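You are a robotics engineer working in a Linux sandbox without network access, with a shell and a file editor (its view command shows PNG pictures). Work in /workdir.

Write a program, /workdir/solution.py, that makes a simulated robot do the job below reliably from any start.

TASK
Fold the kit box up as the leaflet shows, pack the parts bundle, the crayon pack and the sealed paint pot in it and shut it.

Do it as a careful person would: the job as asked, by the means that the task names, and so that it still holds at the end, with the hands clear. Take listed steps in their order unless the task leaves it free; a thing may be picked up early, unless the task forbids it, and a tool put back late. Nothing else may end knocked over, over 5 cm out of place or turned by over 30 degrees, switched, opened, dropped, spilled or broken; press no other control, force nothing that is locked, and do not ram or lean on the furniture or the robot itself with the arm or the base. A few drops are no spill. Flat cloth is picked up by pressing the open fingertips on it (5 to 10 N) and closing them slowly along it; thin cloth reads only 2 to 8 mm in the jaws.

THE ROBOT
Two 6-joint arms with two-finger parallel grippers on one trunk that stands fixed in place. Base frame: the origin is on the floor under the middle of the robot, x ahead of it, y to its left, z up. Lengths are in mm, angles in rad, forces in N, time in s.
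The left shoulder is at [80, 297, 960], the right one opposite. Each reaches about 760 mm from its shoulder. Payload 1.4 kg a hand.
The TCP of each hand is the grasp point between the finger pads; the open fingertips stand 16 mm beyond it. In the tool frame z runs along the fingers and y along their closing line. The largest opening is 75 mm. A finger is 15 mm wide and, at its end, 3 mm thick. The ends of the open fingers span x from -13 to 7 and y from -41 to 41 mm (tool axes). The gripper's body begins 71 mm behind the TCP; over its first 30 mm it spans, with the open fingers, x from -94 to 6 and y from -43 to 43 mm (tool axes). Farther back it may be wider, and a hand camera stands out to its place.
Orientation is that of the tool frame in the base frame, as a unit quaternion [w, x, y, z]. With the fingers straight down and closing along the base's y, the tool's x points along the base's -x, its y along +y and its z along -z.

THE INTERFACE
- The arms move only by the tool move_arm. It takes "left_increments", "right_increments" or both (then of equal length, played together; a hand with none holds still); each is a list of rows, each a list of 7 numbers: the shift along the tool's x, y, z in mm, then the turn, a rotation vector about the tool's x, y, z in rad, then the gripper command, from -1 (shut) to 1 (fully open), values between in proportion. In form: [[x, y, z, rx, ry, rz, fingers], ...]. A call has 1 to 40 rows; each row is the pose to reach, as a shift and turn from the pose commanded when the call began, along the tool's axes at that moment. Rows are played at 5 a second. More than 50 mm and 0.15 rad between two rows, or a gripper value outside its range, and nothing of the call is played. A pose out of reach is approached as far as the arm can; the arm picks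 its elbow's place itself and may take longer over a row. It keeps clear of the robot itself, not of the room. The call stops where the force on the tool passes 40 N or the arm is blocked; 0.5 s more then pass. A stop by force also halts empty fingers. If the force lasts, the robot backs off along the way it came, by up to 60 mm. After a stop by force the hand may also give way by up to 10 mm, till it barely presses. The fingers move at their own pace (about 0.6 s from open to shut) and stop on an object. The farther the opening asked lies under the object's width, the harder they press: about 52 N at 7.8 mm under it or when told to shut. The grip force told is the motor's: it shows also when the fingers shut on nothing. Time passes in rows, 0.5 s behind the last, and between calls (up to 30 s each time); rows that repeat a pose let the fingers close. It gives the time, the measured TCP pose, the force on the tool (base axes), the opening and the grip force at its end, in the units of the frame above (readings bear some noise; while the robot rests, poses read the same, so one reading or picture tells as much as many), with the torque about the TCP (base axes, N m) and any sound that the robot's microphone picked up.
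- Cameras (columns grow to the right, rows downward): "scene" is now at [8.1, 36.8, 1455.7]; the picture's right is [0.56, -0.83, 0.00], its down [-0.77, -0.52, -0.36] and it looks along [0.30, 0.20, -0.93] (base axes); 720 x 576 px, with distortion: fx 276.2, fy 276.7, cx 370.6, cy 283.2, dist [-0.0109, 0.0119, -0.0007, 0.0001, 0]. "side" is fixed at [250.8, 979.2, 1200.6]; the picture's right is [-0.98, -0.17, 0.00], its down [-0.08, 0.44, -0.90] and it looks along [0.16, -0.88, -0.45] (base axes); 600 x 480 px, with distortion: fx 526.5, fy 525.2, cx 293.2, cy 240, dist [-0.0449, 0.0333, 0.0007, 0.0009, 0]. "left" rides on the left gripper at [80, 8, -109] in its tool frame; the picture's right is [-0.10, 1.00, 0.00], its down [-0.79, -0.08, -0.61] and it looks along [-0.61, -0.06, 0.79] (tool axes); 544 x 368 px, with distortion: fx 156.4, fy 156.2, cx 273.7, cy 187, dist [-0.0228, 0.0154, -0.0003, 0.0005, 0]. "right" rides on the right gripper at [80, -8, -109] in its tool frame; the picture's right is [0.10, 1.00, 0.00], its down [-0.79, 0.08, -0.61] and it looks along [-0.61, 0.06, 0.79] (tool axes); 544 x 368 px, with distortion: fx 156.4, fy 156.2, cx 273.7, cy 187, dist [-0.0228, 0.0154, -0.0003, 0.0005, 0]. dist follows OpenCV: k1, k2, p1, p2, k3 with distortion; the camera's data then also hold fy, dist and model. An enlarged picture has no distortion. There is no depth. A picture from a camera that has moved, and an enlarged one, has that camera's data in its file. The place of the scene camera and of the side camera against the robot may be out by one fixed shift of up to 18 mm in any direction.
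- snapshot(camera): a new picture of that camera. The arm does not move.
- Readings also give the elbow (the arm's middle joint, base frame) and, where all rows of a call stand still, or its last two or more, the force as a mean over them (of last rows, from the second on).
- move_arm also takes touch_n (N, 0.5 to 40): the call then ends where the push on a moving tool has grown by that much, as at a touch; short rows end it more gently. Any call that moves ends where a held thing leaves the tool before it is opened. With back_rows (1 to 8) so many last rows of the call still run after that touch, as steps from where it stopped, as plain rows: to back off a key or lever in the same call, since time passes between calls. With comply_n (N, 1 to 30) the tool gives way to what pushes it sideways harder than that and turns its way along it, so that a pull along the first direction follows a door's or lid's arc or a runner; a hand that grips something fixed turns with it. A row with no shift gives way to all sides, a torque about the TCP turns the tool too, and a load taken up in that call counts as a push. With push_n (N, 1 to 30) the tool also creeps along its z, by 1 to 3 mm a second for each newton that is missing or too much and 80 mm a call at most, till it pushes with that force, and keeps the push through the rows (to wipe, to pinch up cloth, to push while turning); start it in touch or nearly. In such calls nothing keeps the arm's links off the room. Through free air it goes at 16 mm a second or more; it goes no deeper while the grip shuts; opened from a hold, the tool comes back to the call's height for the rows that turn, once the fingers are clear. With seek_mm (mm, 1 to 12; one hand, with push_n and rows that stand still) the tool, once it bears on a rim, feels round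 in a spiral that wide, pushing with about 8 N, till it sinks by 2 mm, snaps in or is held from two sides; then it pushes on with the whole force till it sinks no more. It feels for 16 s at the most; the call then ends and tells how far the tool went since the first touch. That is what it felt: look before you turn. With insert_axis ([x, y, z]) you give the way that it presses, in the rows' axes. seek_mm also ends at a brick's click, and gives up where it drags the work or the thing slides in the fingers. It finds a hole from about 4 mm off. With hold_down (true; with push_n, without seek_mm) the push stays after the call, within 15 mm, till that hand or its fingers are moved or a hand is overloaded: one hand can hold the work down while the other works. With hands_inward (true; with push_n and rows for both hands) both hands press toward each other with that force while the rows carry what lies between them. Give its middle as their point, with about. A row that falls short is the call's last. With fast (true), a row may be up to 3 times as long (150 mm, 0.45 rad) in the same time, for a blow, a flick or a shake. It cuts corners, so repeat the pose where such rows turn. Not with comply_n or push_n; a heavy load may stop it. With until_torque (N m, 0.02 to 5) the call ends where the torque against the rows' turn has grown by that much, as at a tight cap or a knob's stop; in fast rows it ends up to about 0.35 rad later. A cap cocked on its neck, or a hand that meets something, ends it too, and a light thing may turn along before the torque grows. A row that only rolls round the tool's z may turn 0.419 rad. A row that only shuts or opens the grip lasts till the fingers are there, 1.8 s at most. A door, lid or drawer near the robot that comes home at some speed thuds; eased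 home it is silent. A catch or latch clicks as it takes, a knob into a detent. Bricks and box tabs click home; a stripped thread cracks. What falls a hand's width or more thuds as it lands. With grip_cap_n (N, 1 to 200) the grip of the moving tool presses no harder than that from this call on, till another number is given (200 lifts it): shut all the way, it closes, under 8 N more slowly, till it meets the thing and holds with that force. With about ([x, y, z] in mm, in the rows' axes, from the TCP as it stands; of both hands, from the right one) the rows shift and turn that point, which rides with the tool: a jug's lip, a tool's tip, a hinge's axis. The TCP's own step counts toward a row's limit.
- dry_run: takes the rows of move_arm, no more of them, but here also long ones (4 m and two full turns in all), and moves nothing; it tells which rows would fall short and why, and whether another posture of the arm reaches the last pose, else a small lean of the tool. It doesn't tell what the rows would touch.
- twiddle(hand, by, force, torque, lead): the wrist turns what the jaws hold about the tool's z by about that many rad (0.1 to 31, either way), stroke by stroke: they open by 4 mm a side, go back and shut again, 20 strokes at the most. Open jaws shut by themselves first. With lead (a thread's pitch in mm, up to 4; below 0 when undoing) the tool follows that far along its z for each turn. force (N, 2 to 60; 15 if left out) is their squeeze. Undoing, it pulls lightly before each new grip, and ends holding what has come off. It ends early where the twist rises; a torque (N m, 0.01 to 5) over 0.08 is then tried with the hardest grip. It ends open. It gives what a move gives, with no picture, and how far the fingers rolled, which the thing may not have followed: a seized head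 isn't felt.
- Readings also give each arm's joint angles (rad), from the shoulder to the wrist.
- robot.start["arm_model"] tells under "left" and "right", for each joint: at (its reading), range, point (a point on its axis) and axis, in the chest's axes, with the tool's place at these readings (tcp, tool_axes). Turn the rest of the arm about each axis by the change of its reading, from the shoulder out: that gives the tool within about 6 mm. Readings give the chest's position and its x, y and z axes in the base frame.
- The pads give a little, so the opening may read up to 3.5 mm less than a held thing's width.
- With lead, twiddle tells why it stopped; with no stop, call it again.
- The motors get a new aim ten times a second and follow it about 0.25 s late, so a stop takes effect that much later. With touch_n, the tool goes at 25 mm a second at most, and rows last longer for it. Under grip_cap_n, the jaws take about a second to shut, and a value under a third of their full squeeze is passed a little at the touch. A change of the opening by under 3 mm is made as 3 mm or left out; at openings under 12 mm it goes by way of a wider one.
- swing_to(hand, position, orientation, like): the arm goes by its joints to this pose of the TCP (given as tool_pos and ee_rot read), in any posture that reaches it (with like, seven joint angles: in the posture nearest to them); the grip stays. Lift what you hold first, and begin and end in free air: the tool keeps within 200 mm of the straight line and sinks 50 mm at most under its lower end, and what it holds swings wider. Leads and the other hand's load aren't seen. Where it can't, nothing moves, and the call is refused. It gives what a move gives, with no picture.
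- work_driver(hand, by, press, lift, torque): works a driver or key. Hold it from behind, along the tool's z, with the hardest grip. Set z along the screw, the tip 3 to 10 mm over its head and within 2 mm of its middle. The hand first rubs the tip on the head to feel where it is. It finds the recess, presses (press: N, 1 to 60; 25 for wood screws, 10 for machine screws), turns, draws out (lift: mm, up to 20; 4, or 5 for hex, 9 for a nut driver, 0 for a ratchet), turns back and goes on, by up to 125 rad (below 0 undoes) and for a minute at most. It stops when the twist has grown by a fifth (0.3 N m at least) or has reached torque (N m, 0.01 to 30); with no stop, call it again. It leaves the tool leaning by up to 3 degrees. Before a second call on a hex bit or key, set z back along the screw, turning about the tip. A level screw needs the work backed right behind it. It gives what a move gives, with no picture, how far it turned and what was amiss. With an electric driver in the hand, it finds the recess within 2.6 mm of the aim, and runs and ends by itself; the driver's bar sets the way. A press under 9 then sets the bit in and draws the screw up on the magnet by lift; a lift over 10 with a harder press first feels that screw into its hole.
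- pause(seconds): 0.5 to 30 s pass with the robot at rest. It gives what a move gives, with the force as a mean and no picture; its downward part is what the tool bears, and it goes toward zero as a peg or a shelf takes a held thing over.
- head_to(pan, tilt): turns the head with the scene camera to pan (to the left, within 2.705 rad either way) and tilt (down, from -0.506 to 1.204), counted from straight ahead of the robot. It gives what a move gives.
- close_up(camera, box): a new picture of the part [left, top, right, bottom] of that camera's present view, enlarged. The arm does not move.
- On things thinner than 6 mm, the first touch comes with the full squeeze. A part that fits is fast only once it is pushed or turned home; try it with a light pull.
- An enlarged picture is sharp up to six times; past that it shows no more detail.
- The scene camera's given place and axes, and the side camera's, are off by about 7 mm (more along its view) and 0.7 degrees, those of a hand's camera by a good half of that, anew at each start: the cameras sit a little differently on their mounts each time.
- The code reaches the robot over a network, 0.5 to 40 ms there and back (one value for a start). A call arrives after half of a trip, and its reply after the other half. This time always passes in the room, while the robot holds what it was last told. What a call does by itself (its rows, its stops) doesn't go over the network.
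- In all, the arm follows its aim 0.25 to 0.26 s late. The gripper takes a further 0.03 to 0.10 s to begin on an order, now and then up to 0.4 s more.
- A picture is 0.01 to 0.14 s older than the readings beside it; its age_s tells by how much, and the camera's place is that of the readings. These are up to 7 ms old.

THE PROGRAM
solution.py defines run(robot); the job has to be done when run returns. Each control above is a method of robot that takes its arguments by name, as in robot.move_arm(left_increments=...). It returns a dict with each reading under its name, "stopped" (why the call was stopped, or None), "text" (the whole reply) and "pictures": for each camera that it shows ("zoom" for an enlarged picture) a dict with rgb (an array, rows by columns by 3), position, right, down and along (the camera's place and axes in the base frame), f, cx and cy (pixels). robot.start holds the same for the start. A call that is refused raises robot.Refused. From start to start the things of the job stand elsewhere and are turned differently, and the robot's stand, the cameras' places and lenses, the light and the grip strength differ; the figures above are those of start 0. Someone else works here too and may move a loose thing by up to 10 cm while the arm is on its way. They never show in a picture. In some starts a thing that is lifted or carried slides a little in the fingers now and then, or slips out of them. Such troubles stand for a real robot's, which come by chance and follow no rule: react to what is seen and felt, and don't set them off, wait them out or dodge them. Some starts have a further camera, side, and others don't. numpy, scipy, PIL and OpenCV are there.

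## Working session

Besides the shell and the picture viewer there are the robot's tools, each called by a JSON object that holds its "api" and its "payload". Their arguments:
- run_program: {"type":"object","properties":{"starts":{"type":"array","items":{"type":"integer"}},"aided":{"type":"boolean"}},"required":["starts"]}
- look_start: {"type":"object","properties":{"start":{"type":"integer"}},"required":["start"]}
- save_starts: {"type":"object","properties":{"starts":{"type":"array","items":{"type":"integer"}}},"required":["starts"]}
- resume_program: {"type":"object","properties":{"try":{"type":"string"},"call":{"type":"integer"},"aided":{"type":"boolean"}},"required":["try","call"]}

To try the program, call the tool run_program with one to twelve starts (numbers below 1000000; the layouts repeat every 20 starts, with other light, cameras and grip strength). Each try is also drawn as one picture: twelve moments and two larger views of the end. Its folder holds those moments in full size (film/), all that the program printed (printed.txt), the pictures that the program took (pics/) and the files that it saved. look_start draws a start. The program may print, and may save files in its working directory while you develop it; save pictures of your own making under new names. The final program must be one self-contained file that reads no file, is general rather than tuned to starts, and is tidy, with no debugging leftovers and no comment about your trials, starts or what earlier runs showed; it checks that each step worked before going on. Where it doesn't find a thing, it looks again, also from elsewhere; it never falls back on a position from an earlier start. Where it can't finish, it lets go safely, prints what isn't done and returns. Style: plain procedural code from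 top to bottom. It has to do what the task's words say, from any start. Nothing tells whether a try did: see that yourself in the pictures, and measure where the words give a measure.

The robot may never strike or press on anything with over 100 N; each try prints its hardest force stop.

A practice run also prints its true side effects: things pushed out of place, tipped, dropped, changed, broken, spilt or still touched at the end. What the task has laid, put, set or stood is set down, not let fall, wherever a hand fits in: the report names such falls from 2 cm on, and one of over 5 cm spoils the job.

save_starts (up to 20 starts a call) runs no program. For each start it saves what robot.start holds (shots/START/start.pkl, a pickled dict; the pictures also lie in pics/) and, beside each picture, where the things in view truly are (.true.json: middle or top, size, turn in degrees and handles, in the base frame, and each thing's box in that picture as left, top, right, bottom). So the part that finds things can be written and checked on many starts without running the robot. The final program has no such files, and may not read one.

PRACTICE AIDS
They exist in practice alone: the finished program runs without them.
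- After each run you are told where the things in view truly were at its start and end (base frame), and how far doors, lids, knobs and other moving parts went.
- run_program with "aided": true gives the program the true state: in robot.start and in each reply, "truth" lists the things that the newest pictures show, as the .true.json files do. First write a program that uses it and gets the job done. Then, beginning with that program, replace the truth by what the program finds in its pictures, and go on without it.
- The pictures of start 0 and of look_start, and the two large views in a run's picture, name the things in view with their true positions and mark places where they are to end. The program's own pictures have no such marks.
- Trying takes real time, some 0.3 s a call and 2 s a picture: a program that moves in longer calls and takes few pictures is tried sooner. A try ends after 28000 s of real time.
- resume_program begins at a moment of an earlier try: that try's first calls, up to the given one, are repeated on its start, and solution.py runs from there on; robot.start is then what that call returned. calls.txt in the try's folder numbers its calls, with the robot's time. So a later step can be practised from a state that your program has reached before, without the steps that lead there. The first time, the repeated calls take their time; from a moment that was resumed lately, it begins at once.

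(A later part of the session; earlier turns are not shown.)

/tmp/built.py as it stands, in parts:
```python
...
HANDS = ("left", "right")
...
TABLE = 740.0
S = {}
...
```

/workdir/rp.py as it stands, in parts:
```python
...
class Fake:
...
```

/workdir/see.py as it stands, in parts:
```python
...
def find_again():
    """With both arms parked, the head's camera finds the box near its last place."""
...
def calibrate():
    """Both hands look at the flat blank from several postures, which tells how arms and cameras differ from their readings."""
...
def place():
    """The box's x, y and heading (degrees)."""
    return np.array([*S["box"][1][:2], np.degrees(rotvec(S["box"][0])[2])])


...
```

```bash
cd /workdir; cat see.py; cat rp.py rq.py
```

```text
from core import *
told = lambda *a: S.get('told', lambda *a: None)(*a)  #dev

# The kit box in its own frame (u across, v toward the lid), measured flat: each panel's parent, a point
# of its hinge, the heading in which it lies from that hinge, and its outline.
CARD, SIDE = 2.7, 37.2


def mirrored(outline):
    return [(-u, v) for u, v in outline[::-1]]


def both(outline):
    return outline + mirrored(outline)


PANELS = {
    "base": (None, (0, 0), 0, both([(94.3, -81.5), (94.3, 81.5)])),
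    "front wall": ("base", (0, -81.5), -90, both([(95.4, -118.7), (95.4, -87), (94.3, -81.5)])),
    "wall top": ("front wall", (0, -118.7), -90, both([(91, -125.4), (91.4, -118.7)])),
    "inner wall": ("wall top", (0, -125.4), -90,
                   both([(34.3, -160), (36, -162.8), (67.9, -162.8), (69.3, -160), (88.5, -160), (91, -125.4)])),
    "back wall": ("base", (0, 81.5), 90, both([(94.3, 81.5), (94.3, 118.5)])),
    "lid": ("back wall", (0, 118.5), 90, both([(90.3, 118.5), (90.3, 271.8)])),
    "flap": ("lid", (0, 271.8), 90, both([(84.8, 271.8), (73.4, 301.4)])),
}
for name, parent, (u, v), lies, outline in (
        ("side", "base", (94, 0), 0, [(94, -79), (131.2, -79), (131.2, 79), (94, 79)]),
        ("front ear", "side", (113, -78.1), -90, [(97.4, -78.1), (97.4, -125.2), (119, -125.2), (129.4, -105.4), (129.4, -78.1)]),
        ("back ear", "side", (113, 78.1), 90, [(129.4, 78.1), (129.4, 103.1), (119, 123), (97.7, 123), (97.7, 78.1)]),
        ("wing", "lid", (89.4, 195), 0,
         [(89.4, 125.3), (99, 128.9), (109.5, 140.3), (118.9, 157.5), (118.9, 254.5), (89.4, 266.1)])):
    PANELS["right " + name] = (parent.replace("side", "right side"), (u, v), lies, outline)
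    PANELS["left " + name] = (parent.replace("side", "left side"), (-u, v), 180 - lies, mirrored(outline))

CELL = 4
HEAD_DOUBT, HAND_DOUBT = (18, 0.012), (7.5, 0.05)

# The tints of all that lies on the table, against the table's blue.
TINTS = {"table": (0, 0), "board": (-0.03, 0.26), "white": (0.165, 0.2), "card": (0.315, 0.44),
         "yellow": (0.22, 0.9), "orange": (0.75, 0.65)}


def tray_pose(tilt, rise=0):
    """Rotation and shift of the tray, tipped back by `tilt`, with the back wall rising by `rise` from the lid (degrees)."""
    R, wall = rot(-np.radians(tilt) * X), rot(-np.radians(rise) * X)
    return R, [0, 118.5, CARD / 2] - 37 * wall @ Y - R @ [0, 81.5, CARD / 2]


def panel_pose(name, angles):
    """Rotation and shift that take a panel from the flat blank to where these hinge angles (degrees) put it."""
    parent, (u, v), lies, _ = PANELS[name]
    if parent is None:
        return tray_pose(angles.get("tilt", 0), max(0, angles.get("tilt", 0) - max(0, angles.get("back wall", 0))))
    R0, t0 = panel_pose(parent, angles)
    R, hinge = rot(np.radians(angles.get(name, 0)) * heading(lies - 90)), np.array([u, v, CARD / 2])
    return R0 @ R, t0 + R0 @ (hinge - R @ hinge)


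def project(cam, points):
    d = np.asarray(points, float) - cam["position"]
    depth = np.maximum(d @ cam["along"], 1.0)
    x, y = d @ cam["right"] / depth, d @ cam["down"] / depth
    k1, k2, p1, p2, k3 = cam.get("dist", np.zeros(5))
    r2 = np.minimum(x * x + y * y, 6.0)
    k = 1 + r2 * (k1 + r2 * (k2 + r2 * k3))
    x, y = x * k + 2 * p1 * x * y + p2 * (r2 + 2 * x * x), y * k + 2 * p2 * x * y + p1 * (r2 + 2 * y * y)
    return np.stack([cam["cx"] + cam["f"] * x, cam["cy"] + cam.get("fy", cam["f"]) * y], axis=-1)


def carried(cam, R, t):
    """The camera's data after the rigid motion x -> R x + t."""
    return dict(cam, position=R @ cam["position"] + t, **{k: R @ cam[k] for k in ("right", "down", "along")})


def hand_picture(hand, box=None):
    """A picture of the hand's camera, with the camera's data in the tool's frame."""
    robot = S["robot"]
    cam = robot.close_up(camera=hand, box=box)["pictures"]["zoom"] if box else robot.snapshot(camera=hand)["pictures"][hand]
    p, R = chain(hand, read_joints(hand))[:2]
    cam = carried(cam, R.T, -R.T @ p)
    return dict(cam, position=S["eye"].get(hand, cam["position"]))


def in_box_frame(hand, cam):
    p, R = to_box(*chain(hand, true_joints(hand))[:2])
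    return carried(cam, R, p)


def find_eye(hand):
    """Place the hand's camera against the fingers, from the open fingertips seen over the card."""
    cam = hand_picture(hand, [194, 122, 354, 230])
    half = S["reply"][hand + "_width"] / 2 + 0.85
    tips, seen = np.array([[5, -half, 16], [5, half, 16]]), []
    along, across = np.meshgrid(np.arange(-18, 16, 0.125), np.arange(-16, 16, 0.125), indexing="ij")
    for tip in tips:
        at = project(cam, tip)
        up = unit(at - project(cam, tip + [0, np.sign(tip[1]) * 1.5, -15])) * cam["f"] / 145
        side = np.array([-up[1], up[0]])
        grid = at + along[..., None] * up + across[..., None] * side
        patch = map_coordinates(cam["rgb"][..., 0].astype(np.float32), [grid[..., 1], grid[..., 0]], order=1)
        patch = cv2.GaussianBlur(patch, (0, 0), 1.5)
        dark = (patch < np.percentile(patch, [3, 70]).mean()).astype(np.uint8)
        count, labels = cv2.connectedComponents(cv2.morphologyEx(dark, cv2.MORPH_OPEN, np.ones((9, 9))))
        finger = labels == 1 + np.argmax(np.bincount(labels[:16].ravel(), minlength=count + 1)[1:])
        top = np.nonzero(finger.any(axis=1))[0].max(initial=12)
        middle = np.nonzero(finger[top - 10:top - 4])[1].mean()
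        seen.append(at + along[top, 0] * up + (middle * 0.125 - 16) * side)
    fit = least_squares(lambda d: (project(cam, tips - d) - seen).ravel(), np.zeros(3))
    if np.abs(fit.fun).max() * 145 / cam["f"] < 1.2 and np.abs(fit.x).max() < 16:
        S["eye"][hand] = cam["position"] + fit.x


def silhouette(cam, angles):
    """Points on the box's outline as this camera sees it: their panels, flat places and edge directions."""
    mask = np.zeros(cam["rgb"].shape[:2], np.uint8)
    names, places, ways = [], [], []
    for name, (_, _, _, outline) in PANELS.items():
        R, t = panel_pose(name, angles)
        eye, flat, ring = R.T @ (cam["position"] - t), np.pad(outline, ((0, 0), (0, 1))), []
        for a, b in zip(flat, np.roll(flat, -1, axis=0)):
            length, across = np.linalg.norm(b - a), np.cross(b - a, Z)
            rim_shows = across @ (eye - a) * (across @ (a - flat.mean(axis=0))) > 0
            a, b = np.array([a, b]) + CARD * Z * ((eye[2] > 0) != rim_shows)
            ring += list(np.linspace(a, b, int(length / 20) + 2))
            for s in np.linspace(3, length - 3, int(length / 6)) if length > 12 else []:
                names.append(name), places.append(a + (b - a) * s / length), ways.append((b - a) / length)
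        cv2.fillPoly(mask, [np.clip(project(cam, np.array(ring) @ R.T + t), -4000, 4000).round().astype(np.int32)], 1)
    names, places, ways = np.array(names), np.array(places), np.array(ways)
    points = folded(names, places, angles)
    at = project(cam, points)
    way = project(cam, folded(names, places + ways, angles)) - at
    normal = way[:, ::-1] * [1, -1] / np.maximum(np.linalg.norm(way, axis=1, keepdims=True), 1e-6)
    reach = 2 + 3 * cam["f"] / np.linalg.norm(points - cam["position"], axis=1, keepdims=True)
    ahead, behind = (map_coordinates(mask, (at + s * reach * normal).T[::-1], order=0, cval=1) for s in (1, -1))
    keep = (ahead != behind) & ((points - cam["position"]) @ cam["along"] > 30)
    return names[keep], places[keep], (ways * np.where(ahead, -1, 1)[:, None])[keep]


def folded(names, places, angles):
    points = np.empty_like(places)
    for name in set(names):
        R, t = panel_pose(name, angles)
        points[names == name] = places[names == name] @ R.T + t
    return points


def fit_box(cam, angles, unknown=(), doubt=(1.2, 0.008)):
    """Fit the box's outline to the edges of the card in a picture; folded hinges may be a little off, unknown ones far,
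    and the camera's height and tilt by `doubt`.

    Gives the box's turn and shift, its hinge angles, and a count of the outline's points that lie on an edge, and notes how
    sure it is of each."""
    picture = cv2.GaussianBlur(cam["rgb"].astype(np.float32), (0, 0), 0.7)
    brown = cv2.morphologyEx(picture[..., 0] - picture[..., 2], cv2.MORPH_CLOSE, np.ones((5, 5)))
    free = [name for name in PANELS if name in unknown or angles.get(name, 0)]
    x = np.zeros(6 + len(free))
    spread = np.array([40, 40, *doubt, doubt[1], 0.2] + [0.3 if name in unknown else 0.04 for name in free])

    def state(x):
        R = rot(x[3:6])
        return carried(cam, R.T, -R.T @ x[:3]), {**angles, **{n: angles.get(n, 0) + np.degrees(a) for n, a in zip(free, x[6:])}}

    def pixels(x, places):
        view, now = state(x)
        return project(view, folded(names, places, now))

    for reach in (24, 12, 6, 3, 2):
        view, now = state(x)
        names, places, ways = silhouette(view, now)
        if len(names) < 8:
            return rot(x[3:6]), x[:3], now, 0
        at = pixels(x, places)
        way = pixels(x, places + ways) - at
        normal = way[:, ::-1] * [1, -1] / np.linalg.norm(way, axis=1, keepdims=True)
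        scale = cam["f"] / ((folded(names, places, now) - view["position"]) @ view["along"])
        half = max(3, int(reach * np.median(scale)))
        steps = np.arange(-half - 2, half + 2.1, 0.5)
        profile = map_coordinates(brown, (at[:, None] + normal[:, None] * steps[:, None]).T[::-1], order=1, cval=np.nan).T
        drop, steps = np.nan_to_num(profile[:, :-4] - profile[:, 4:]), steps[2:-2]
        best = np.clip(np.argmax(drop * (1 - 0.3 * np.abs(steps) / half), axis=1), 1, len(steps) - 2)
        before, peak, after = (drop[np.arange(len(best)), best + k] for k in (-1, 0, 1))
        fine = np.clip(0.25 * (before - after) / np.minimum(before - 2 * peak + after, -1e-6), -0.5, 0.5)
        edge = at + normal * (steps[best] + fine)[:, None]
        for _ in range(4):
            at = pixels(x, places)
            miss = ((edge - at) * normal).sum(axis=1)
            slope = np.array([((pixels(x + d, places) - at) * normal).sum(axis=1) * 1e4 for d in np.eye(len(x)) * 1e-4]).T
            weight = (peak > 22) / (1 + (miss / (scale * max(0.6, reach / 3))) ** 2) ** 2 / max(1.0, reach / 3) ** 2
            stiff = np.diag(spread ** -2.0)
            x = x + np.linalg.solve(slope.T @ (slope * weight[:, None]) + stiff, slope.T @ (weight * miss) - stiff @ x)
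    S["sureness"] = slope.T @ (slope * weight[:, None]) + stiff
    good = (peak > 22) & (np.abs(miss) < np.maximum(scale, 0.8))
    crowd = (np.linalg.norm(at[:, None] - at, axis=2) < 7 * scale[:, None]).sum(axis=1)
    share = np.minimum(1, 3 / crowd) * np.isfinite(profile).all(axis=1)
    return rot(x[3:6]), x[:3], state(x)[1], int(share @ np.where(good, 1, -0.25))


def top_view(cam, centre, half, height, cell):
    """The picture as seen from straight above on the plane at that height: rows along u, columns along v."""
    u, v = np.meshgrid(*[c + np.arange(-half, half, cell) for c in centre[:2]], indexing="ij")
    at = project(cam, np.stack([u, v, np.full(u.shape, height)], axis=-1)).astype(np.float32)
    return cv2.remap(cam["rgb"], at[..., 0], at[..., 1], cv2.INTER_LINEAR)


def tints(rgb):
    """Red over green, green over blue, and brightness, as logarithms."""
    r, g, b = np.log(cv2.GaussianBlur(rgb.astype(np.float32), (0, 0), 0.8) + 8).transpose(2, 0, 1)
    return np.stack([r - g, g - b, g], axis=-1)


def colours(cam, centre, half, height=0.0, cell=1, dimmest=0.1):
    """Which cells of the top view have each of the colours, judged against the table's blue, as is the dimmest white."""
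    whole = tints(cam["rgb"]).reshape(-1, 3)
    lit = whole[whole[:, 2] >= np.percentile(whole[:, 2], 70) - 1]
    warmth = lit[:, 0] + lit[:, 1]
    tint = tints(top_view(cam, centre, half, height, cell)) - np.median(lit[warmth < np.percentile(warmth, 3) + 0.13], axis=0)
    nearest = np.linalg.norm(tint[..., None, :2] - list(TINTS.values()), axis=-1).argmin(axis=-1)
    return {name: (nearest == k) & (tint[..., 2] > (dimmest if name == "white" else -1.0)) for k, name in enumerate(TINTS)}


def corners(angles):
    """Each panel's corners, with the box folded to these angles."""
    return [np.pad(outline, ((0, 0), (0, 1))) @ R.T + t for name, (_, _, _, outline) in PANELS.items()
            for R, t in [panel_pose(name, angles)]]


def search_box(cam, angles, within, turns):
    """The turn and shift with which the box's outline best parts card from table, and how well it does."""
    half = 360
    seen = colours(cam, np.zeros(3), half + within, cell=CELL)
    image = np.float32(seen["card"]) - (seen["table"] | seen["board"])
    eye, band, found = cam["position"], np.ones((7, 7)), []
    for turn in np.radians(turns):
        mask = np.zeros((2 * half // CELL,) * 2, np.float32)
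        for points in corners(angles):
            points = points @ rot(turn * Z).T
            flat = eye[:2] + (points - eye)[:, :2] * eye[2] / np.maximum(eye[2] - points[:, 2:], 0.3 * eye[2])
            cv2.fillPoly(mask, [((flat[:, ::-1] + half) / CELL).round().astype(np.int32)], 1)
        match = cv2.matchTemplate(image, 2 * mask - cv2.erode(mask, band) - cv2.dilate(mask, band), cv2.TM_CCORR)
        found.append((match.max(), turn, *(np.array(np.unravel_index(match.argmax(), match.shape)) * CELL - within)))
    score, turn, u, v = max(found)
    return rot(turn * Z), np.array([u, v, 0.0]), score


def fit_from(R0, t0, cam, *details, **more):
    """That fit, begun with the box turned and shifted so."""
    R, t, angles, count = fit_box(carried(cam, R0.T, -R0.T @ t0), *details, **more)
    return R0 @ R, t0 + R0 @ t, angles, count


def find_box(cam, angles, free=(), **more):
    """Fit the box where it is believed to be, and also where its colour is, in case it has been moved."""
    fit = fit_box(cam, angles, free, **more)
    R0, t0, _ = search_box(cam, angles, 120, range(-36, 37, 6))
    if np.linalg.norm(t0 - fit[1]) + 150 * np.linalg.norm(rotvec(R0.T @ fit[0])) > 18:
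        other = fit_from(R0, t0, cam, angles, free, **more)
        if other[3] > 1.15 * fit[3] + 5:
            return other
    return fit


def find_blank(cam):
    """Fit the flat blank for a camera whose height and tilt are in doubt."""
    again = lambda R, t, *_: fit_from(R, t, cam, {}, doubt=HAND_DOUBT)
    starts = [find_box(cam, {}, doubt=HAND_DOUBT), again(np.eye(3), -14 * Z), again(np.eye(3), 14 * Z)]
    return again(*max([again(*start) for start in starts], key=lambda fit: fit[3]))


def shift_box(R, t):
    RB, tB = S["box"]
    S["box"] = (RB @ rot(Z * rotvec(R)[2]), tB + RB @ (t * [1, 1, 0]))


def best_fit(cam, free, guesses, **more):
    """The best of the fits that start from what is believed, and from each guess at the first free angle or angles."""
    fits = [find_box(cam, S["angle"], free, **more)]
    for guess in guesses:
        guess = {**S["angle"], **dict(zip(free, np.atleast_1d(guess)))}
        *fit, count = fit_from(*max(fits, key=lambda fit: fit[3])[:2], cam, guess, free, **more)
        fits.append((*fit, count - 3))
    told(cam, free, guesses, fits)  #dev
    return max(fits, key=lambda fit: fit[3])


def look(hand, *free, guesses=()):
    """Bring the box's place and these hinges' angles up to date from the hand's camera. Gives the first one's angle.
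    Where little of the outline is made out, the hand looks again from higher up and nearer the middle."""
    glance = lambda: best_fit(in_box_frame(hand, hand_picture(hand)), free, guesses)
    R, t, angles, count = fit = glance()
    if count < 15 + 5 * bool(free) and (free or S["failures"] or np.linalg.norm(t[:2]) > 25):
        leg, below = aimed(hand), S["goal"][hand]
        above = [eased(hand, dict(leg, p=leg["p"] - np.clip(leg["p"][0], -k, k) * X), leg["p"][2] + z) for k, z in ((0, 45), (45, 75))]
        swing(hand, *above, *above[1:] * 2)
        R, t, angles, count = max(fit, glance(), key=lambda fit: fit[3])
        swing(hand, above[0], below, below)
    if count >= (0 if free and np.linalg.norm(t[:2]) < 12 else 15):
        shift_box(R, t)
        S["angle"] = angles
    elif free or np.linalg.norm(t[:2]) > 25 and not S["failures"]:
        raise Stuck("the box is not to be seen")
    return angles[free[0]] if free else None


def approach(hand, leg, height, *free, guesses=()):
    """Travel to that leg and look at the box, which may have been moved meanwhile."""
    travel(hand, leg, height)
    before = place()
    angle = look(hand, *free, guesses=guesses)
    if np.linalg.norm((place() - before) * [1, 1, 2]) > 30:
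        raise Stuck("the box has moved")
    return angle


def scene_picture(box=None):
    """A picture of the head's camera, with the camera's data in the box's frame."""
    robot = S["robot"]
    cam = robot.close_up(camera="scene", box=box)["pictures"]["zoom"] if box else robot.snapshot(camera="scene")["pictures"]["scene"]
    return in_scene_frame(cam)


def in_scene_frame(cam):
    RB, tB = S["box"]
    return carried(carried(cam, *S["head error"]), RB.T, -RB.T @ tB)


def spot_box():
    """With both arms parked, the head's camera finds the box anywhere before the robot. Gives the picture, and the
    box's pose as seen in it."""
    for hand in HANDS:
        park(hand)
    for pan in (0.15, 0.7, -0.4):
        S["reply"] = S["robot"].head_to(pan=pan, tilt=1.05)
        raw = S["robot"].snapshot(camera="scene")["pictures"]["scene"]
        S["box"] = (np.eye(3), np.array([400, 120, TABLE]))
        shift_box(*search_box(in_scene_frame(raw), S["angle"], 320, range(0, 360, 5))[:2])
        R, t, _, count = fit_box(in_scene_frame(raw), S["angle"], doubt=HEAD_DOUBT)
        pose = to_base(t, R)
        shift_box(R, t)
        if count >= 40:
            return raw, pose
    raise Stuck("the box is not to be seen")


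def find_again():
    """With both arms parked, the head's camera finds the box near its last place."""
    for hand in HANDS:
        park(hand)
    S["reply"] = S["robot"].head_to(pan=0.15, tilt=1.05)
    cam = scene_picture()
    R, t, _, count = fit_from(*search_box(cam, S["angle"], 200, range(-60, 61, 4))[:2], cam, S["angle"], doubt=(4, 0.008))
    print("  again", t, count, np.degrees(rotvec(R)[2]))  #dev
    if count >= 20:
        shift_box(R, t)


def map_table(raw):
    """Maps of the table: the distance to the leaflet and the board of goods, and the distance inside its edge."""
    seen = colours(carried(carried(raw, *S["head error"]), np.eye(3), -TABLE * Z), np.array([500, 0]), 700, cell=CELL)
    blank = np.zeros(seen["table"].shape, np.uint8)
    for points in corners({}):
        cv2.fillPoly(blank, [cells(S["box"][1] + points @ S["box"][0].T)[:, ::-1].round().astype(np.int32)], 1)
    blank[:int(cells(np.array([215, 0]))[0])] = 1
    blank = cv2.dilate(blank, np.ones((3, 3))) > 0
    things = np.uint8((seen["white"] | seen["board"] | seen["yellow"]) & ~blank)
    things = cv2.morphologyEx(cv2.morphologyEx(things, cv2.MORPH_OPEN, np.ones((3, 3))), cv2.MORPH_CLOSE, np.ones((9, 9)))
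    table = cv2.morphologyEx(things | seen["table"] | blank, cv2.MORPH_CLOSE, np.ones((5, 5)))
    depth = lambda mask: CELL * (cv2.distanceTransform(mask, cv2.DIST_L2, 5) - cv2.distanceTransform(1 - mask, cv2.DIST_L2, 5))
    S.update(clear=-depth(things), table=depth(table))


def cells(points):
    return (points[..., :2] - [-200, -700]) / CELL


def lookup(name, points):
    """A map's values at these points of the base frame."""
    return map_coordinates(S[name], np.moveaxis(cells(points), -1, 0), order=1, mode="nearest")


def weights(p):
    """How much the last fit counts in each direction, for the place and turn of a tool at p."""
    lever = np.block([[np.eye(3), np.cross(np.eye(3), p).T], [np.zeros((3, 3)), 150 * np.eye(3)]])
    return np.linalg.inv(np.linalg.cholesky(np.eye(6) + 10 * lever @ np.linalg.inv(S["sureness"]) @ lever.T))


def fit_arms(looks, box):
    """The joints' offsets and the box's place that explain where the cameras saw the tools. Gives each look's miss."""
    def misses(x):
        RB, rows = rot(Z * x[3]) @ box[0], []
        for hand, q, p, R, weight in looks:
            p1, R1 = chain(hand, q + x[4:].reshape(2, 6)[HANDS.index(hand)])[:2]
            rows.append(weight @ [*(RB.T @ (p1 - box[1] - x[:3]) - p), *(150 * rotvec(RB.T @ R1 @ R.T))])
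        return np.concatenate(rows + [x[:4] / [12, 12, 3, 0.03], x[4:] / np.tile([0.025, 0.03, 0.03, 0.04, 0.04, 0.06], 2)])

    fit = least_squares(misses, np.zeros(16), loss="soft_l1", f_scale=2.0)
    S["box"] = (rot(Z * fit.x[3]) @ box[0], box[1] + fit.x[:3])
    for hand, offset in zip(HANDS, fit.x[4:].reshape(2, 6)):
        S["goal"][hand] = S["goal"][hand] + offset - S["offset"][hand]
        S["offset"][hand] = offset
    return np.abs(fit.fun[:-16]).reshape(-1, 6).max(axis=1)


def calibrate():
    """Both hands look at the flat blank from several postures, which tells how arms and cameras differ from their readings."""
    S["head error"] = (np.eye(3), np.zeros(3))
    spot_box()
    box, looks, misses = S["box"], [], [0]
    views = {"right": (((0, 0, 45), 0, 0, 0), ((-40, 40, 50), -50, 10, 60), ((0, -40, 45), 50, 10, -60)),
             "left": (((0, 0, 45), 0, 0, 0), ((-30, -30, 45), 60, 22, 150), ((40, -30, 45), -60, 22, -90),
                      ((10, 20, 50), -10, 25, 0))}
    for hand in ("right", "left"):
        for p, turn, lean, way in views[hand]:
            back, far = toward_shoulder(hand, p)
            R = rot(np.radians(lean) * heading(back + way + 90)) @ axes(back + turn, np.clip((far - 420) / 4, 0, 35), back)
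            leg = step(p + max(0, far - 565) * heading(back), R, 75)
            if hand not in S["eye"] or not any(seen[0] == hand for seen in looks):
                travel(hand, leg)
            elif margins(hand, {0: [leg]}, place()[None]).min() > 0:
                follow(hand, dict(leg, wait=1))
            if hand not in S["eye"]:
                find_eye(hand)
            R, t, _, count = find_blank(in_box_frame(hand, hand_picture(hand)))
            if count >= 50 and hand in S["eye"]:
                tcp, tool = to_box(*chain(hand, true_joints(hand))[:2])
                looks.append((hand, read_joints(hand), R.T @ (tcp - t), R.T @ tool, weights(R.T @ (tcp - t))))
                misses = fit_arms(looks, box)
            elif count >= 25:
                shift_box(R, t)
            print("  cal", hand[0], count, t, np.array(misses), S["eye"].get(hand))  #dev
        park(hand)
    while len(looks) > 5 and max(misses) > 3:
        del looks[np.argmax(misses)]
        misses = fit_arms(looks, box)
    true = S["box"]
    raw, (t, R) = spot_box()
    if len(looks) < 5 or max(misses) > 5 or np.linalg.norm(S["box"][1] - box[1]) + 150 * np.linalg.norm(rotvec(box[0].T @ S["box"][0])) > 10:
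        raise Stuck("the looks at the blank don't agree")
    S["head error"], S["box"] = (true[0] @ R.T, true[1] - true[0] @ R.T @ t), true
    map_table(raw)


def place():
    """The box's x, y and heading (degrees)."""
    return np.array([*S["box"][1][:2], np.degrees(rotvec(S["box"][0])[2])])


def frames(places):
    return rot(np.radians(places[:, 2:]) * Z), np.column_stack([places[:, :2], np.full(len(places), S["box"][1][2])])


def margins(hand, options, places):
    """For each option's legs and each place of the box: the least room to the joints' limits, the robot's shelf and the
    things on the table (rad, or 100 mm)."""
    (RB, tB), rooms = frames(places), []
    for legs in options.values():
        R = RB[:, None] @ [leg["R"] for leg in legs]
        tips = tB[:, None] + [leg["p"] for leg in legs] @ RB.swapaxes(1, 2)
        p = tips - np.einsum("nmij,mj->nmi", R, [leg["point"] for leg in legs])
        balls = p[:, :, None] + HAND_BALLS[:, :3] @ R.swapaxes(2, 3)
        gap = (np.hypot(*np.maximum(balls[..., ::2] - SHELF, 0).T).T - HAND_BALLS[:, 3]).min(axis=2)
        gap += [2 * leg["push"][2] for leg in legs]
        if "clear" in S:
            gap = np.minimum(gap, lookup("clear", tips) + 0.6 * (tips[..., 2] - TABLE) - 8)
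        rooms.append(np.minimum(solve(hand, p, R)[1], gap / 100).min(axis=1))
    return np.array(rooms)
import json,sys,glob,os
from pack import *
import see,core,job,pack as pk
from PIL import Image
def load(f):
    j=json.load(open(f[:-3]+'json')); c={k:np.array(v) if isinstance(v,list) else v for k,v in j.items()}
    c['rgb']=np.array(Image.open(f).convert('RGB')); return c
st=pickle.load(open('shots/0/start.pkl','rb')); MOUNT={}
S['offset']={h:np.zeros(6) for h in HANDS}
for h in HANDS:
    p,R=chain(h,np.delete(st[h+'_joint angles'],2))[:2]; c=st['pictures'][h]
    MOUNT[h]=(R.T@(c['position']-p),R.T@np.column_stack([c['right'],c['down'],c['along']]))
class Fake:
    class Refused(Exception): pass
    n=0
    def __init__(s,run): s.files=[f for f in sorted(glob.glob(run+'/pics/*.png')) if '000_' not in f]; s.k=0
    def goto(s,num): s.k=[int(os.path.basename(f)[:3]) for f in s.files].index(num)
    def pose(s,f):
        h='left' if 'left' in f else 'right'; c=load(f)
        M=MOUNT[h]; R=np.column_stack([c['right'],c['down'],c['along']])@M[1].T; p=c['position']-R@M[0]
        off=S['offset'][h]; S['offset'][h]=np.zeros(6); q=solve(h,p,R)[0]; S['offset'][h]=off
        S['reply']=dict(S['reply'],**{h+'_joint angles':np.insert(q,2,0)})
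    def snapshot(s,camera):
        f=s.files[s.k]; s.k+=1; assert camera in f,(camera,f)
        if camera!='scene': s.pose(f)
        return dict(pictures={camera:load(f)})
    def close_up(s,camera,box):
        f=s.files[s.k]; s.k+=1
        if camera!='scene': s.pose(s.files[s.k])
        return dict(pictures={'zoom':load(f)})
    def head_to(s,**k): return S['reply']
nop=lambda *a,**k:None
for m in (see,core,job,pk):
    for n in 'travel follow park swing lift anchor settle'.split(): setattr(m,n,nop)
def start(n):
    run=f'runs/179_start{n}'; r=Fake(run); f=f'/tmp/cal{n}.pkl'
    if os.path.exists(f): S.update(pickle.load(open(f,'rb')))
    else:
        S.update(robot=r,reply=dict(st),aim={},goal={h:np.zeros(6) for h in HANDS},eye={},angle={},failures=0,offset={h:np.zeros(6) for h in HANDS},box=(np.eye(3),np.array([0,0,TABLE])))
        S['reply'].pop('pictures'); calibrate(); pickle.dump({k:v for k,v in S.items() if k!='robot'},open(f,'wb'))
    S['robot']=r; return r
def show(cam,R,t,angles,name):
    view=carried(cam,R.T,-R.T@t); names,places,ways=silhouette(view,angles); im=cam['rgb'].copy()
    for p in project(view,folded(names,places,angles)): cv2.circle(im,tuple(int(k) for k in p.round()),1,(255,0,0),-1)
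    Image.fromarray(im).save(f'pics/{name}.png')
if __name__=='__main__': start(int(sys.argv[1])); print(place(),S['offset'])
from rp import *
np.set_printoptions(precision=1,suppress=True,linewidth=170)
tiles=[]
def T(hand,picture,free,guesses,fits):
    R,t,ang,n=max(fits,key=lambda f:f[3]); cam=in_box_frame(hand,picture)
    print('  look',S['robot'].files[S['robot'].k-1][-14:],[f[3] for f in fits],t.round(0),np.degrees(rotvec(R)).round(1),{SH[k]:round(v) for k,v in ang.items()})
    wide=fit_from(R,t,cam,ang,free,doubt=HAND_DOUBT); print('      wide',wide[3],wide[1].round(),np.degrees(rotvec(wide[0])).round(1),{SH[k]:round(v) for k,v in wide[2].items()})
    tiles.append(overlay(cam,(R,t,ang,n),1))
def L(num,*free,guesses=(),hand='left'):
    S['robot'].goto(num); S['told']=T
    try: look(hand,*free,guesses=guesses)
    except Stuck as e: print('   STUCK',e)
def F(num):
    S['robot'].goto(num); find_again(); print(place())
def save(name):
    W=3; M=np.zeros((368*((len(tiles)+W-1)//W),544*W,3),np.uint8)
    for i,t in enumerate(tiles): M[368*(i//W):368*(i//W+1),544*(i%W):544*(i%W+1)]=t
    cv2.imwrite(f'pics/{name}.png',M)
```

```bash
cd /workdir; sed -n 300,386p job.py; sed -n '/^def run/,$p' pack.py
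```

```text
            at_front((15, -183, 28, 24), (15, -105, 58, 24), (15, -70, 18, 20)), tab_stage())


def by_tip(v, z, inward=0, down=0, w=45, lean=24, pace=7, **more):
    """The right hand's leg that has its inner fingertip there, pushing into the box and down."""
    return step([15, v, z], facing(lean, S["aside"]), w, (6, w / 2 + 3.3, 16), (0, inward, -down), pace=pace, **more)


def about_top():
    """How far the right hand's inner fingertip has come round the front wall's top (degrees), and its distance from it."""
    _, v, z = where("right", (6, width("right") / 2 + 3.3, 16))
    return np.degrees(np.arctan2(v + 82.5, z - 39)), np.hypot(v + 82.5, z - 39)


def round_top(angle, force, steep=0.93, **more):
    a = np.radians(angle)
    return by_tip(28 * np.sin(a) - 82.5, 28 * np.cos(a) + 39, force * np.cos(steep * a), force * np.sin(steep * a), **more)


def roll(goal, ahead, steep, most):
    """Roll the wall's top on, harder where it does not give, unless the finger slides down it. Tells whether it got there."""
    force = 7
    for _ in range(8):
        before, radius = about_top()
        if radius > 45:
            raise Stuck("the finger slid off the wall's top")
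        if before > goal or radius < 20:
            break
        follow("right", round_top(min(max(before, 8) + ahead, 100), force, steep, wait=1)); say("right", "roll %.1f %.0f r%.0f" % (force, *about_top()))
        force = min(most, force + 1.3 * (about_top()[0] < before + 8))
    return bool(about_top()[0] > goal - 10 and about_top()[1] > 20)


def hold_side():
    """The left hand holds the left side upright, for where a side leans out, its ear stands in the way of the wall's top."""
    slant = best(*roll_stages()[0])
    take_wall("left", upright(slant, -8), back=58)
    follow("left", upright(slant, 0, 6), upright(slant, 1, 12)); say("left", "upright")


def roll_fresh():
    """The right hand's inner finger pushes the wall up and rolls its top over, the other one follows outside the wall."""
    follow("right", by_tip(-140, 41, pace=12), by_tip(-123, 51, 1), by_tip(-105, 62, 2), by_tip(-84, 66, 3.5, 0.5, wait=4)); say("right", "wall up %.0f r%.0f" % about_top())
    angle, radius = about_top()
    if abs(angle) < 25:
        shift_box(np.eye(3), radius * np.sin(np.radians(angle)) * Y)
    for _ in range(3):
        creased = roll(55, 16, 0.65, 13)
        # A hard push makes the ears give way: they must spring back before the top comes down on them.
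        follow("right", round_top(25 * creased, 1.5, wait=3)); say("right", "breather %.0f r%.0f" % about_top())
        if creased and roll(92, 22, 0.93, 9):
            return
    raise Stuck("the wall's top does not fold over the ears")


def roll_curled():
    """Where the wall's top has been rolled before, the outer finger pushes the wall up while the inner one is over its top."""
    follow("right", *[by_tip(v, z, push, 0, 31, 35, wait=push) for v, z, push in ((-125, 40, 0), (-95, 42, 1), (-70, 45, 2), (-54, 46, 5))]); say("right", "curled %.0f r%.0f" % about_top())
    shift_box(np.eye(3), np.clip(where("right", (6, -width("right") / 2, 16))[1] + 83, -12, 12) * Y)
    follow("right", by_tip(-53, 30, 4, 7, 29, wait=2)); say("right", "down %.0f r%.0f" % about_top())


def tab_stage():
    return at_front((15, -79, 52, 0), (15, -76, 9, -6), (15, -79, 3, 0), (15, -79, 22, -22))


def astride(z, w, lean=0, force=0, v=0, **more):
    """The right hand's leg with a finger on each side of the front wall, pressing down with that force."""
    return step([15, v - 79, z], facing(lean, best(*tab_stage())), w, CORNER, (0, 0, -force), **more)


def rock(out=None, opening=0):
    """Shut on the double wall while leaning out, the hand leans in, which shears the inner wall down."""
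    try:
        if opening:
            follow("right", astride(20, 0, -18, pace=10), astride(20, opening, -12, wait=2), astride(20, opening, out, pace=10)); tell("regrip")
        if out is not None:
            follow("right", astride(20, 0, out, 0 if opening else 3, pace=10, wait=3)); tell("out")
        follow("right", astride(22, 0, -13, 11, pace=8, wait=2), astride(22, 0, -22, 11, pace=8, wait=2)); tell("in")
    except Stuck:
        S["firmness"] *= 0.9


def drive_tabs():
    """The closing jaws take the inner wall round and drive its edge across the base; rocking takes the tabs into their slots."""
    for wide, force in ((34, 5), (28, 8), (28, 12), (32, 12), (28, 14)):
        follow("right", *[astride(15, w, w - 27, force, w / 2 - 2, pace=6, wait=1) for w in range(wide, 18, -4)], grip_cap_n=200); tell("round")
def run(robot):
    steps = [("folding the box", (fold_tray, fold_back, fold_lid)), ("packing the goods", (lambda: attempt(pack, tries=3),)),
             ("shutting the box", (lambda: attempt(shut),))]
    begin(robot)
    try:
        attempt(calibrate)
        keep("cal")
        while steps:
            for part in steps[0][1]:
                part()
            keep(steps[0][0].split()[0])
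            steps.pop(0)
    except (Stuck, robot.Refused) as trouble:
        print(f"Not done: {', '.join(name for name, _ in steps)} ({trouble}).")
    for leave in [back_off] * bool(steps) + [lambda: park("left"), lambda: park("right")]:
        try:
            leave()
        except (Stuck, robot.Refused) as trouble:
            print(f"A hand could not be drawn back all the way ({trouble}).")
```

```bash
cd /workdir; sed -i "s#run=f'runs/179_start{n}'#run=sorted(glob.glob(f'runs/1[789]?_start{n}'))[-1]#" rp.py; cat > r249.py <<'E'
from rp import *
np.set_printoptions(precision=1,suppress=True,linewidth=170)
r=Fake('runs/181_start249'); print([os.path.basename(f) for f in r.files])
S.update(robot=r,reply=dict(st),aim={},goal={h:np.zeros(6) for h in HANDS},eye={},angle={},failures=0,offset={h:np.zeros(6) for h in HANDS},box=(np.eye(3),np.array([0,0,TABLE])))
S['reply'].pop('pictures')
for k in range(2):
    try: calibrate(); print('ok')
    except Stuck as e: print('STUCK',e, place()); find_again()
E
time python3 r249.py
```

```text
['010_scene.png', '015_zoom.png', '016_right.png', '022_zoom.png', '023_right.png', '029_zoom.png', '030_right.png', '039_zoom.png', '040_left.png', '043_left.png', '046_left.png', '048_left.png', '055_scene.png', '059_scene.png', '061_scene.png', '066_zoom.png', '067_right.png', '073_zoom.png', '074_right.png', '080_zoom.png', '081_right.png', '090_left.png', '092_left.png', '095_left.png', '097_left.png', '103_scene.png', '107_scene.png', '109_scene.png', '114_zoom.png', '115_right.png', '120_zoom.png', '121_right.png', '127_zoom.png', '128_right.png', '136_left.png', '139_left.png', '141_left.png', '143_left.png', '149_scene.png', '153_scene.png', '155_scene.png', '159_zoom.png', '160_right.png', '166_zoom.png', '167_right.png', '172_zoom.png',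 '173_right.png', '182_left.png', '184_left.png', '186_left.png', '189_left.png', '194_scene.png']
  cal r 106 [-8.  -5.6  5.2] [0] None
  cal r 124 [-2.2  1.3  3. ] [0.3] [  81.5   -4.6 -108.5]Traceback (most recent call last):
  File "/workdir/r249.py", line 7, in <module>
    try: calibrate(); print('ok')
         ~~~~~~~~~^^
  File "/workdir/see.py", line 423, in calibrate
    R, t, _, count = find_blank(in_box_frame(hand, hand_picture(hand)))
                                                   ~~~~~~~~~~~~^^^^^^
  File "/workdir/see.py", line 79, in hand_picture
    cam = robot.close_up(camera=hand, box=box)["pictures"]["zoom"] if box else robot.snapshot(camera=hand)["pictures"][hand]
                                                                               ~~~~~~~~~~~~~~^^^^^^^^^^^^^
  File "/workdir/rp.py", line 24, in snapshot
    f=s.files[s.k]; s.k+=1; assert camera in f,(camera,f)
                                   ^^^^^^^^^^^
AssertionError: ('right', 'runs/181_start249/pics/029_zoom.png')

real	0m5.044s
user	0m4.704s
sys	0m0.198s
```

```bash
cd /workdir; cat core.py
```

```text
import re

import numpy as np
import cv2
from scipy.ndimage import map_coordinates
from scipy.optimize import least_squares
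from scipy.spatial.transform import Rotation

HANDS = ("left", "right")
X, Y, Z = np.eye(3)

# The arm: lengths in mm, joint limits, and how its soft joints behave.
SIGN = {"left": -1, "right": 1}
BASE = {"left": np.array([60.0, 300, 960]), "right": np.array([60.0, -300, 960])}
LOW = np.array([-2.583, -1.536, 0.035, -1.536, 0.035, -2.059])
HIGH = np.array([3.019, 2.059, 3.054, 1.536, 3.107, 2.059])
UPPER, FORE, BEND, WRIST, TCP_X, TCP_Z = 264.0, 252.25, 0.2402, 74.0, 44.1, 166.4
STIFF = np.array([80.0, 80, 80, 10, 10, 10])
TIP = np.array([0.0, 0, 16])
PARKED, DRAWN_IN = {"left": -1.3, "right": -0.5}, (0, 1.7, 1.3, 1.57, 0)
# Balls (middle in the tool's frame, radius) that hold a hand, and the front edge (x, z) of the shelf that bears the arms.
HAND_BALLS = np.array([(-44, 0, -95, 48), (-44, 0, -166, 45), (80, 8, -109, 36), (0, 0, 0, 25)])
SHELF = (160, 862)
TABLE = 740.0

S = {}


class Stuck(Exception):
    """A step could not be done."""


def unit(v):
    return np.asarray(v, float) / np.linalg.norm(v)


def rot(v):
    return Rotation.from_rotvec(v).as_matrix()


def rotvec(R):
    return Rotation.from_matrix(R).as_rotvec()


def heading(deg):
    return np.array([np.cos(np.radians(deg)), np.sin(np.radians(deg)), 0])


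def axes(camera, lean=0.0, toward=0.0):
    """Tool axes: fingers down, camera on the side `camera`, the hand leaning toward `toward` (degrees)."""
    x = heading(camera)
    return rot(np.radians(lean) * heading(toward + 90)) @ np.column_stack([x, np.cross(-Z, x), -Z])


def chain(hand, q):
    """TCP, tool axes, and a point and the axis of each joint."""
    s = SIGN[hand]
    out = heading(np.degrees(s * q[0]))
    side = np.cross(Z, out)
    pitch = q[1] + q[2] + q[3]
    upper, fore, wrist, x0 = (np.sin(a) * out + np.cos(a) * Z
                              for a in (q[1], q[1] + q[2] - BEND, pitch, pitch + np.pi / 2))
    points = BASE[hand] + np.cumsum([0 * Z, 20 * out, UPPER * upper, FORE * fore, WRIST * wrist, 0 * Z], axis=0)
    z = np.sin(q[4]) * wrist + s * np.cos(q[4]) * side
    x = np.cos(q[5]) * x0 + s * np.sin(q[5]) * np.cross(z, x0)
    R = np.column_stack([x, np.cross(z, x), z])
    return points[4] + TCP_X * x + TCP_Z * z, R, points, np.array([s * Z, side, side, side, s * x0, s * z])


def solve(hand, p, R):
    """Joint angles for a pose or an array of poses, and the room left to the nearest limit (below 0: out of reach)."""
    s, dot = SIGN[hand], lambda a, b: (a * b).sum(axis=-1)
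    x, z = R[..., 0], R[..., 2]
    w = p - TCP_X * x - TCP_Z * z - BASE[hand]
    swing = np.arctan2(w[..., 1], w[..., 0])
    out = np.stack([np.cos(swing), np.sin(swing), 0 * swing], axis=-1)
    pitch = np.arctan2(dot(z, out), z[..., 2]) % (2 * np.pi)
    yaw = np.arcsin(np.clip(np.cross(out, z)[..., 2], -1, 1))
    x0 = np.cos(pitch)[..., None] * out - np.sin(pitch)[..., None] * Z
    roll = np.arctan2(dot(x, np.cross(z, x0)), dot(x, x0))
    a, b = dot(w, out) - 20 - WRIST * np.sin(pitch), w[..., 2] - WRIST * np.cos(pitch)
    span = np.hypot(a, b)
    elbow = np.arccos(np.clip((span ** 2 - UPPER ** 2 - FORE ** 2) / (2 * UPPER * FORE), -1, 0.98))
    shoulder = np.arctan2(a, b) - np.arctan2(FORE * np.sin(elbow), UPPER + FORE * np.cos(elbow))
    q = np.stack([s * swing, shoulder, elbow + BEND, pitch - shoulder - elbow - BEND, np.pi / 2 - s * yaw, s * roll], axis=-1)
    motor = q - S["offset"][hand]
    return q, np.minimum(np.minimum(motor - LOW, HIGH - motor).min(axis=-1), (UPPER + FORE - 8 - span) / 100)


def drag(q):
    """How far each joint trails its aim, and how far it sags."""
    out = np.clip(q[1], 0, 0.95)
    return (np.radians([0.26, 0.55 + 0.65 * out, 0.55, 0.65, 0.46, 0.4]),
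            np.radians([0, 0.45 * out ** 2, 0.13, 0, 0, 0]))


def read_joints(hand):
    return np.delete(S["reply"][hand + "_joint angles"], 2)


def true_joints(hand):
    return read_joints(hand) + S["offset"][hand]


def to_base(p, R):
    RB, tB = S["box"]
    return tB + RB @ p, RB @ R


def to_box(p, R):
    RB, tB = S["box"]
    return RB.T @ (p - tB), RB.T @ R


def where(hand, point=TIP):
    """Where a point of the tool is, in the box's frame."""
    p, R = to_box(*chain(hand, true_joints(hand))[:2])
    return p + R @ point


def anchor(hand):
    """Give the arm an absolute aim at the place where it is, so that later steps are known exactly."""
    q = np.clip(read_joints(hand), LOW + 0.02, HIGH - 0.02)
    p, R = chain(hand, q)[:2]
    try:
        S["reply"] = S["robot"].swing_to(hand=hand, position=p.tolist(),
                                         orientation=np.roll(Rotation.from_matrix(R).as_quat(), 1).tolist())
        S["aim"][hand] = q
    except S["robot"].Refused:
        print("   ! anchor refused", hand)  #dev
        S["aim"].setdefault(hand, q)
    S["goal"][hand] = q + S["offset"][hand]
    S["load"][hand] = np.zeros(6)
    S["lead"][hand] = np.zeros(6)


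def bridged(hand, rows):
    """The rows, with more put in between where a step would be too long."""
    last, result = S["aim"][hand], []
    for aim, opening in rows:
        (p0, R0), (p1, R1) = chain(hand, last)[:2], chain(hand, aim)[:2]
        parts = int(max(np.linalg.norm(p1 - p0) / 42, np.linalg.norm(rotvec(R0.T @ R1)) / 0.135)) + 1
        result += [(last + (aim - last) * k / parts, opening) for k in range(1, parts + 1)]
        last = aim
    return result


def send(aims, **options):
    """Play lists of (motor angles, opening), one list for each hand that moves."""
    S["let go"] = False
    while any(aims.values()):
        aims = {hand: bridged(hand, rows) for hand, rows in aims.items() if rows}
        count, call = min(40, max(map(len, aims.values()))), {}
        for hand, rows in aims.items():
            rows = (rows + rows[-1:] * count)[:count]
            p0, R0 = chain(hand, S["aim"][hand])[:2]
            call[hand + "_increments"] = []
            for q, opening in rows:
                p, R = chain(hand, q)[:2]
                call[hand + "_increments"].append([*(R0.T @ (p - p0)).tolist(), *rotvec(R0.T @ R).tolist(),
                                                   float(np.clip(opening / 37.5 - 1, -1, 1))])
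            S["aim"][hand], S["opening"][hand] = rows[-1]
        reply = S["reply"] = S["robot"].move_arm(**call, **options)
        S["clicks"] += reply["text"].count("click")
        S["lasttext"] = reply["text"]  #dev
        if "heard" in reply["text"]: print("   SOUND", [l for l in reply["text"].split("\n") if "heard" in l])  #dev
        stopped, short = reply["stopped"], [hand for hand in aims if hand + " hand out of reach" in reply["text"]]
        if stopped or short:
            print("   !", stopped and stopped[:75], [l[55:330] for l in reply["text"].split("\n") if "out of reach" in l])  #dev
            meant = {key: dict(S[key]) for key in ("goal", "load", "lead")}
            for hand in (aims if stopped else short):
                del S["aim"][hand]
                anchor(hand)
            if short or "left the tool" not in stopped:
                raise Stuck(stopped or "out of reach")
            S.update(meant, **{"let go": True})
            count = min([count] + [int(row) for row in re.findall(r"row (\d+)", stopped)])
            aims = {hand: rows + rows[-1:] for hand, rows in aims.items()}
        aims = {hand: rows[count:] for hand, rows in aims.items()}


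def motor_rows(hand, goals):
    """Motor aims for (true angles, torques, opening): each joint is led by its drag and by its load."""
    rows = []
    for q, load, opening in goals:
        band, sag = drag(q)
        S["lead"][hand] = np.clip(S["lead"][hand] + 6 * (q - S["goal"][hand]), -band, band)
        S["goal"][hand], S["load"][hand] = q, load
        aim = np.clip(q - S["offset"][hand] + S["lead"][hand] - sag + load / STIFF, LOW + 0.01, HIGH - 0.01)
        aim[2] = max(aim[2], BEND + 0.15)
        rows.append((aim, opening))
    return rows


def pose_joints(hand, p, R, point=TIP):
    return solve(hand, *to_base(np.asarray(p, float) - R @ point, R))


def step(p, R=None, opening=None, point=TIP, push=(0, 0, 0), pace=25.0, wait=0, firm=1.0):
    """One leg of a path: that point of the tool goes straight to p (box frame), pushing with `push` N, or with as much
    as the soft joints can give; `firm` raises that bound."""
    return dict(p=np.asarray(p, float), R=R, opening=opening, point=np.asarray(point, float),
                push=np.asarray(push, float), pace=pace, wait=wait, firm=firm)


def levers(hand, q, point):
    """The torque (N m) at each joint for a push of 1 N along each of the box's axes, at that point of the tool."""
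    tcp, R, points, spins = chain(hand, q)
    return np.cross(spins, tcp + R @ point - points) @ S["box"][0] / 1000


def path_goals(hand, legs):
    goals = []
    q, load0, opening0 = S["goal"][hand], S["load"][hand], S["opening"][hand]
    for leg in legs:
        p0, R0 = to_box(*chain(hand, q)[:2])
        p0 = p0 + R0 @ leg["point"]
        R1 = R0 if leg["R"] is None else leg["R"]
        opening = opening0 if leg["opening"] is None else leg["opening"]
        q1, room = pose_joints(hand, leg["p"], R1, leg["point"])
        if room < -0.03:
            print("   !", leg["p"].round(), q1.round(2), S["box"][1])  #dev
            raise Stuck(f"the {hand} hand can't reach its work")
        load = levers(hand, q1, leg["point"]) @ leg["push"]
        (tcp, R), bent = chain(hand, q1)[:2], chain(hand, q1 + load / STIFF)
        strain = max(np.linalg.norm(bent[0] - tcp) / 108, np.linalg.norm(rotvec(R.T @ bent[1])) / 0.345)
        load *= S["firmness"] / max(1, strain / leg["firm"])
        turn = rotvec(R0.T @ R1)
        span = max(np.linalg.norm(leg["p"] - p0), 200 * np.linalg.norm(turn), 100 * np.abs((load - load0) / STIFF).max())
        count = max(1, int(np.ceil(span / leg["pace"])))
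        for k in range(1, count + 1):
            s = k / count
            q = pose_joints(hand, p0 + (leg["p"] - p0) * s, R0 @ rot(turn * s), leg["point"])[0]
            goals.append((q, load0 + (load - load0) * s, opening))
        goals += goals[-1:] * leg["wait"]
        load0, opening0 = load, opening
    return goals


def follow(hand, *legs, **options):
    return send({hand: motor_rows(hand, path_goals(hand, legs))}, **options)


def move(hand, p, R=None, opening=None, point=TIP, push=(0, 0, 0), pace=25.0, wait=0, **options):
    return follow(hand, step(p, R, opening, point, push, pace, wait), **options)


def swing(hand, *postures, opening=None):
    """Go through these true joint angles, joint by joint."""
    q0, goals = S["goal"][hand], []
    for q in postures:
        count = int(np.abs((q - q0) * [1.6, 1.4, 1.2, 1, 1, 1]).max() / 0.12) + 1
        goals += [(q, np.zeros(6), S["opening"][hand] if opening is None else opening) for q in np.linspace(q0, q, count + 1)[1:]]
        q0 = q
    send({hand: motor_rows(hand, goals)})


def settle(hand, within=0.8):
    """In free air: lead each joint on until the tool is where it was sent."""
    for _ in range(3):
        miss = S["goal"][hand] - true_joints(hand)
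        (p0, R0), (p1, R1) = chain(hand, S["goal"][hand])[:2], chain(hand, true_joints(hand))[:2]
        if np.linalg.norm(p1 - p0) < within and np.linalg.norm(rotvec(R0.T @ R1)) < within / 120:
            break
        band, sag = drag(S["goal"][hand])
        lag = S["aim"][hand] + sag - read_joints(hand)
        lead = np.where(miss * lag > 0, np.maximum(np.abs(lag), 0.8 * band), 0.9 * band) * np.sign(miss)
        lead = np.where(np.abs(miss) < 0.0013, 0.5 * lag, lead)
        S["lead"][hand] = np.clip(lead, -1.6 * band, 1.6 * band)
        aim = np.clip(S["goal"][hand] - S["offset"][hand] + S["lead"][hand] - sag, LOW + 0.01, HIGH - 0.01)
        send({hand: [(aim, S["opening"][hand])] * 2})


def width(hand):
    return S["reply"][hand + "_width"]


def aimed(hand, **more):
    """The leg that keeps the hand where it was last sent."""
    p, R = to_box(*chain(hand, S["goal"][hand])[:2])
    return step(p + R @ TIP, R, **more)


def backed(leg, by, **more):
    """That leg, drawn back along the fingers."""
    return dict(leg, p=leg["p"] - by * leg["R"][:, 2], **more)


def toward_shoulder(hand, p):
    """Heading (degrees) and distance from a point of the box's frame to the arm's base."""
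    d = to_box(BASE[hand], np.eye(3))[0] - p
    return np.degrees(np.arctan2(d[1], d[0])), np.hypot(d[0], d[1])


def eased(hand, leg, z):
    """The joints for a leg at height z, leaned and drawn toward the shoulder as far as it takes to get there."""
    back, p = toward_shoulder(hand, leg["p"])[0], np.array([*leg["p"][:2], z])
    ways = [pose_joints(hand, p + max(0, k - 9) * 12 * heading(back),
                        rot(np.radians(4 * min(k, 9)) * heading(back + 90)) @ leg["R"], leg["point"]) for k in range(24)]
    return max(ways, key=lambda way: min(way[1], 0.04))[0]


def lift(hand, height=75):
    leg = aimed(hand)
    swing(hand, *[eased(hand, leg, min(z, height)) for z in np.arange(leg["p"][2] + 40, height + 30, 40)])


def travel(hand, leg, height=75):
    """Up, over at that height, and down to that leg."""
    lift(hand, height)
    anchor(hand)
    q = eased(hand, leg, max(leg["p"][2], height))
    swing(hand, *[np.array([q[0], *DRAWN_IN])] * int(abs(q[0] - S["goal"][hand][0]) > 0.9), q, opening=leg["opening"])
    follow(hand, dict(leg, push=np.zeros(3), pace=25.0, wait=1))


def park(hand):
    if np.abs(S["goal"][hand] - [PARKED[hand], *DRAWN_IN]).max() > 0.15:
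        lift(hand)
        anchor(hand)
        swing(hand, np.array([S["goal"][hand][0], *DRAWN_IN]), np.array([PARKED[hand], *DRAWN_IN]))


def wake(robot):
    S.update(robot=robot, reply=robot.start, aim={}, goal={}, load={}, lead={}, eye={}, angle={}, clicks=0, holds=False, firmness=1.0,
             failures=0, offset={hand: np.zeros(6) for hand in HANDS}, opening={hand: 75.0 for hand in HANDS},
             box=(np.eye(3), np.array([0, 0, TABLE])))
    for hand in HANDS:
        anchor(hand)
```

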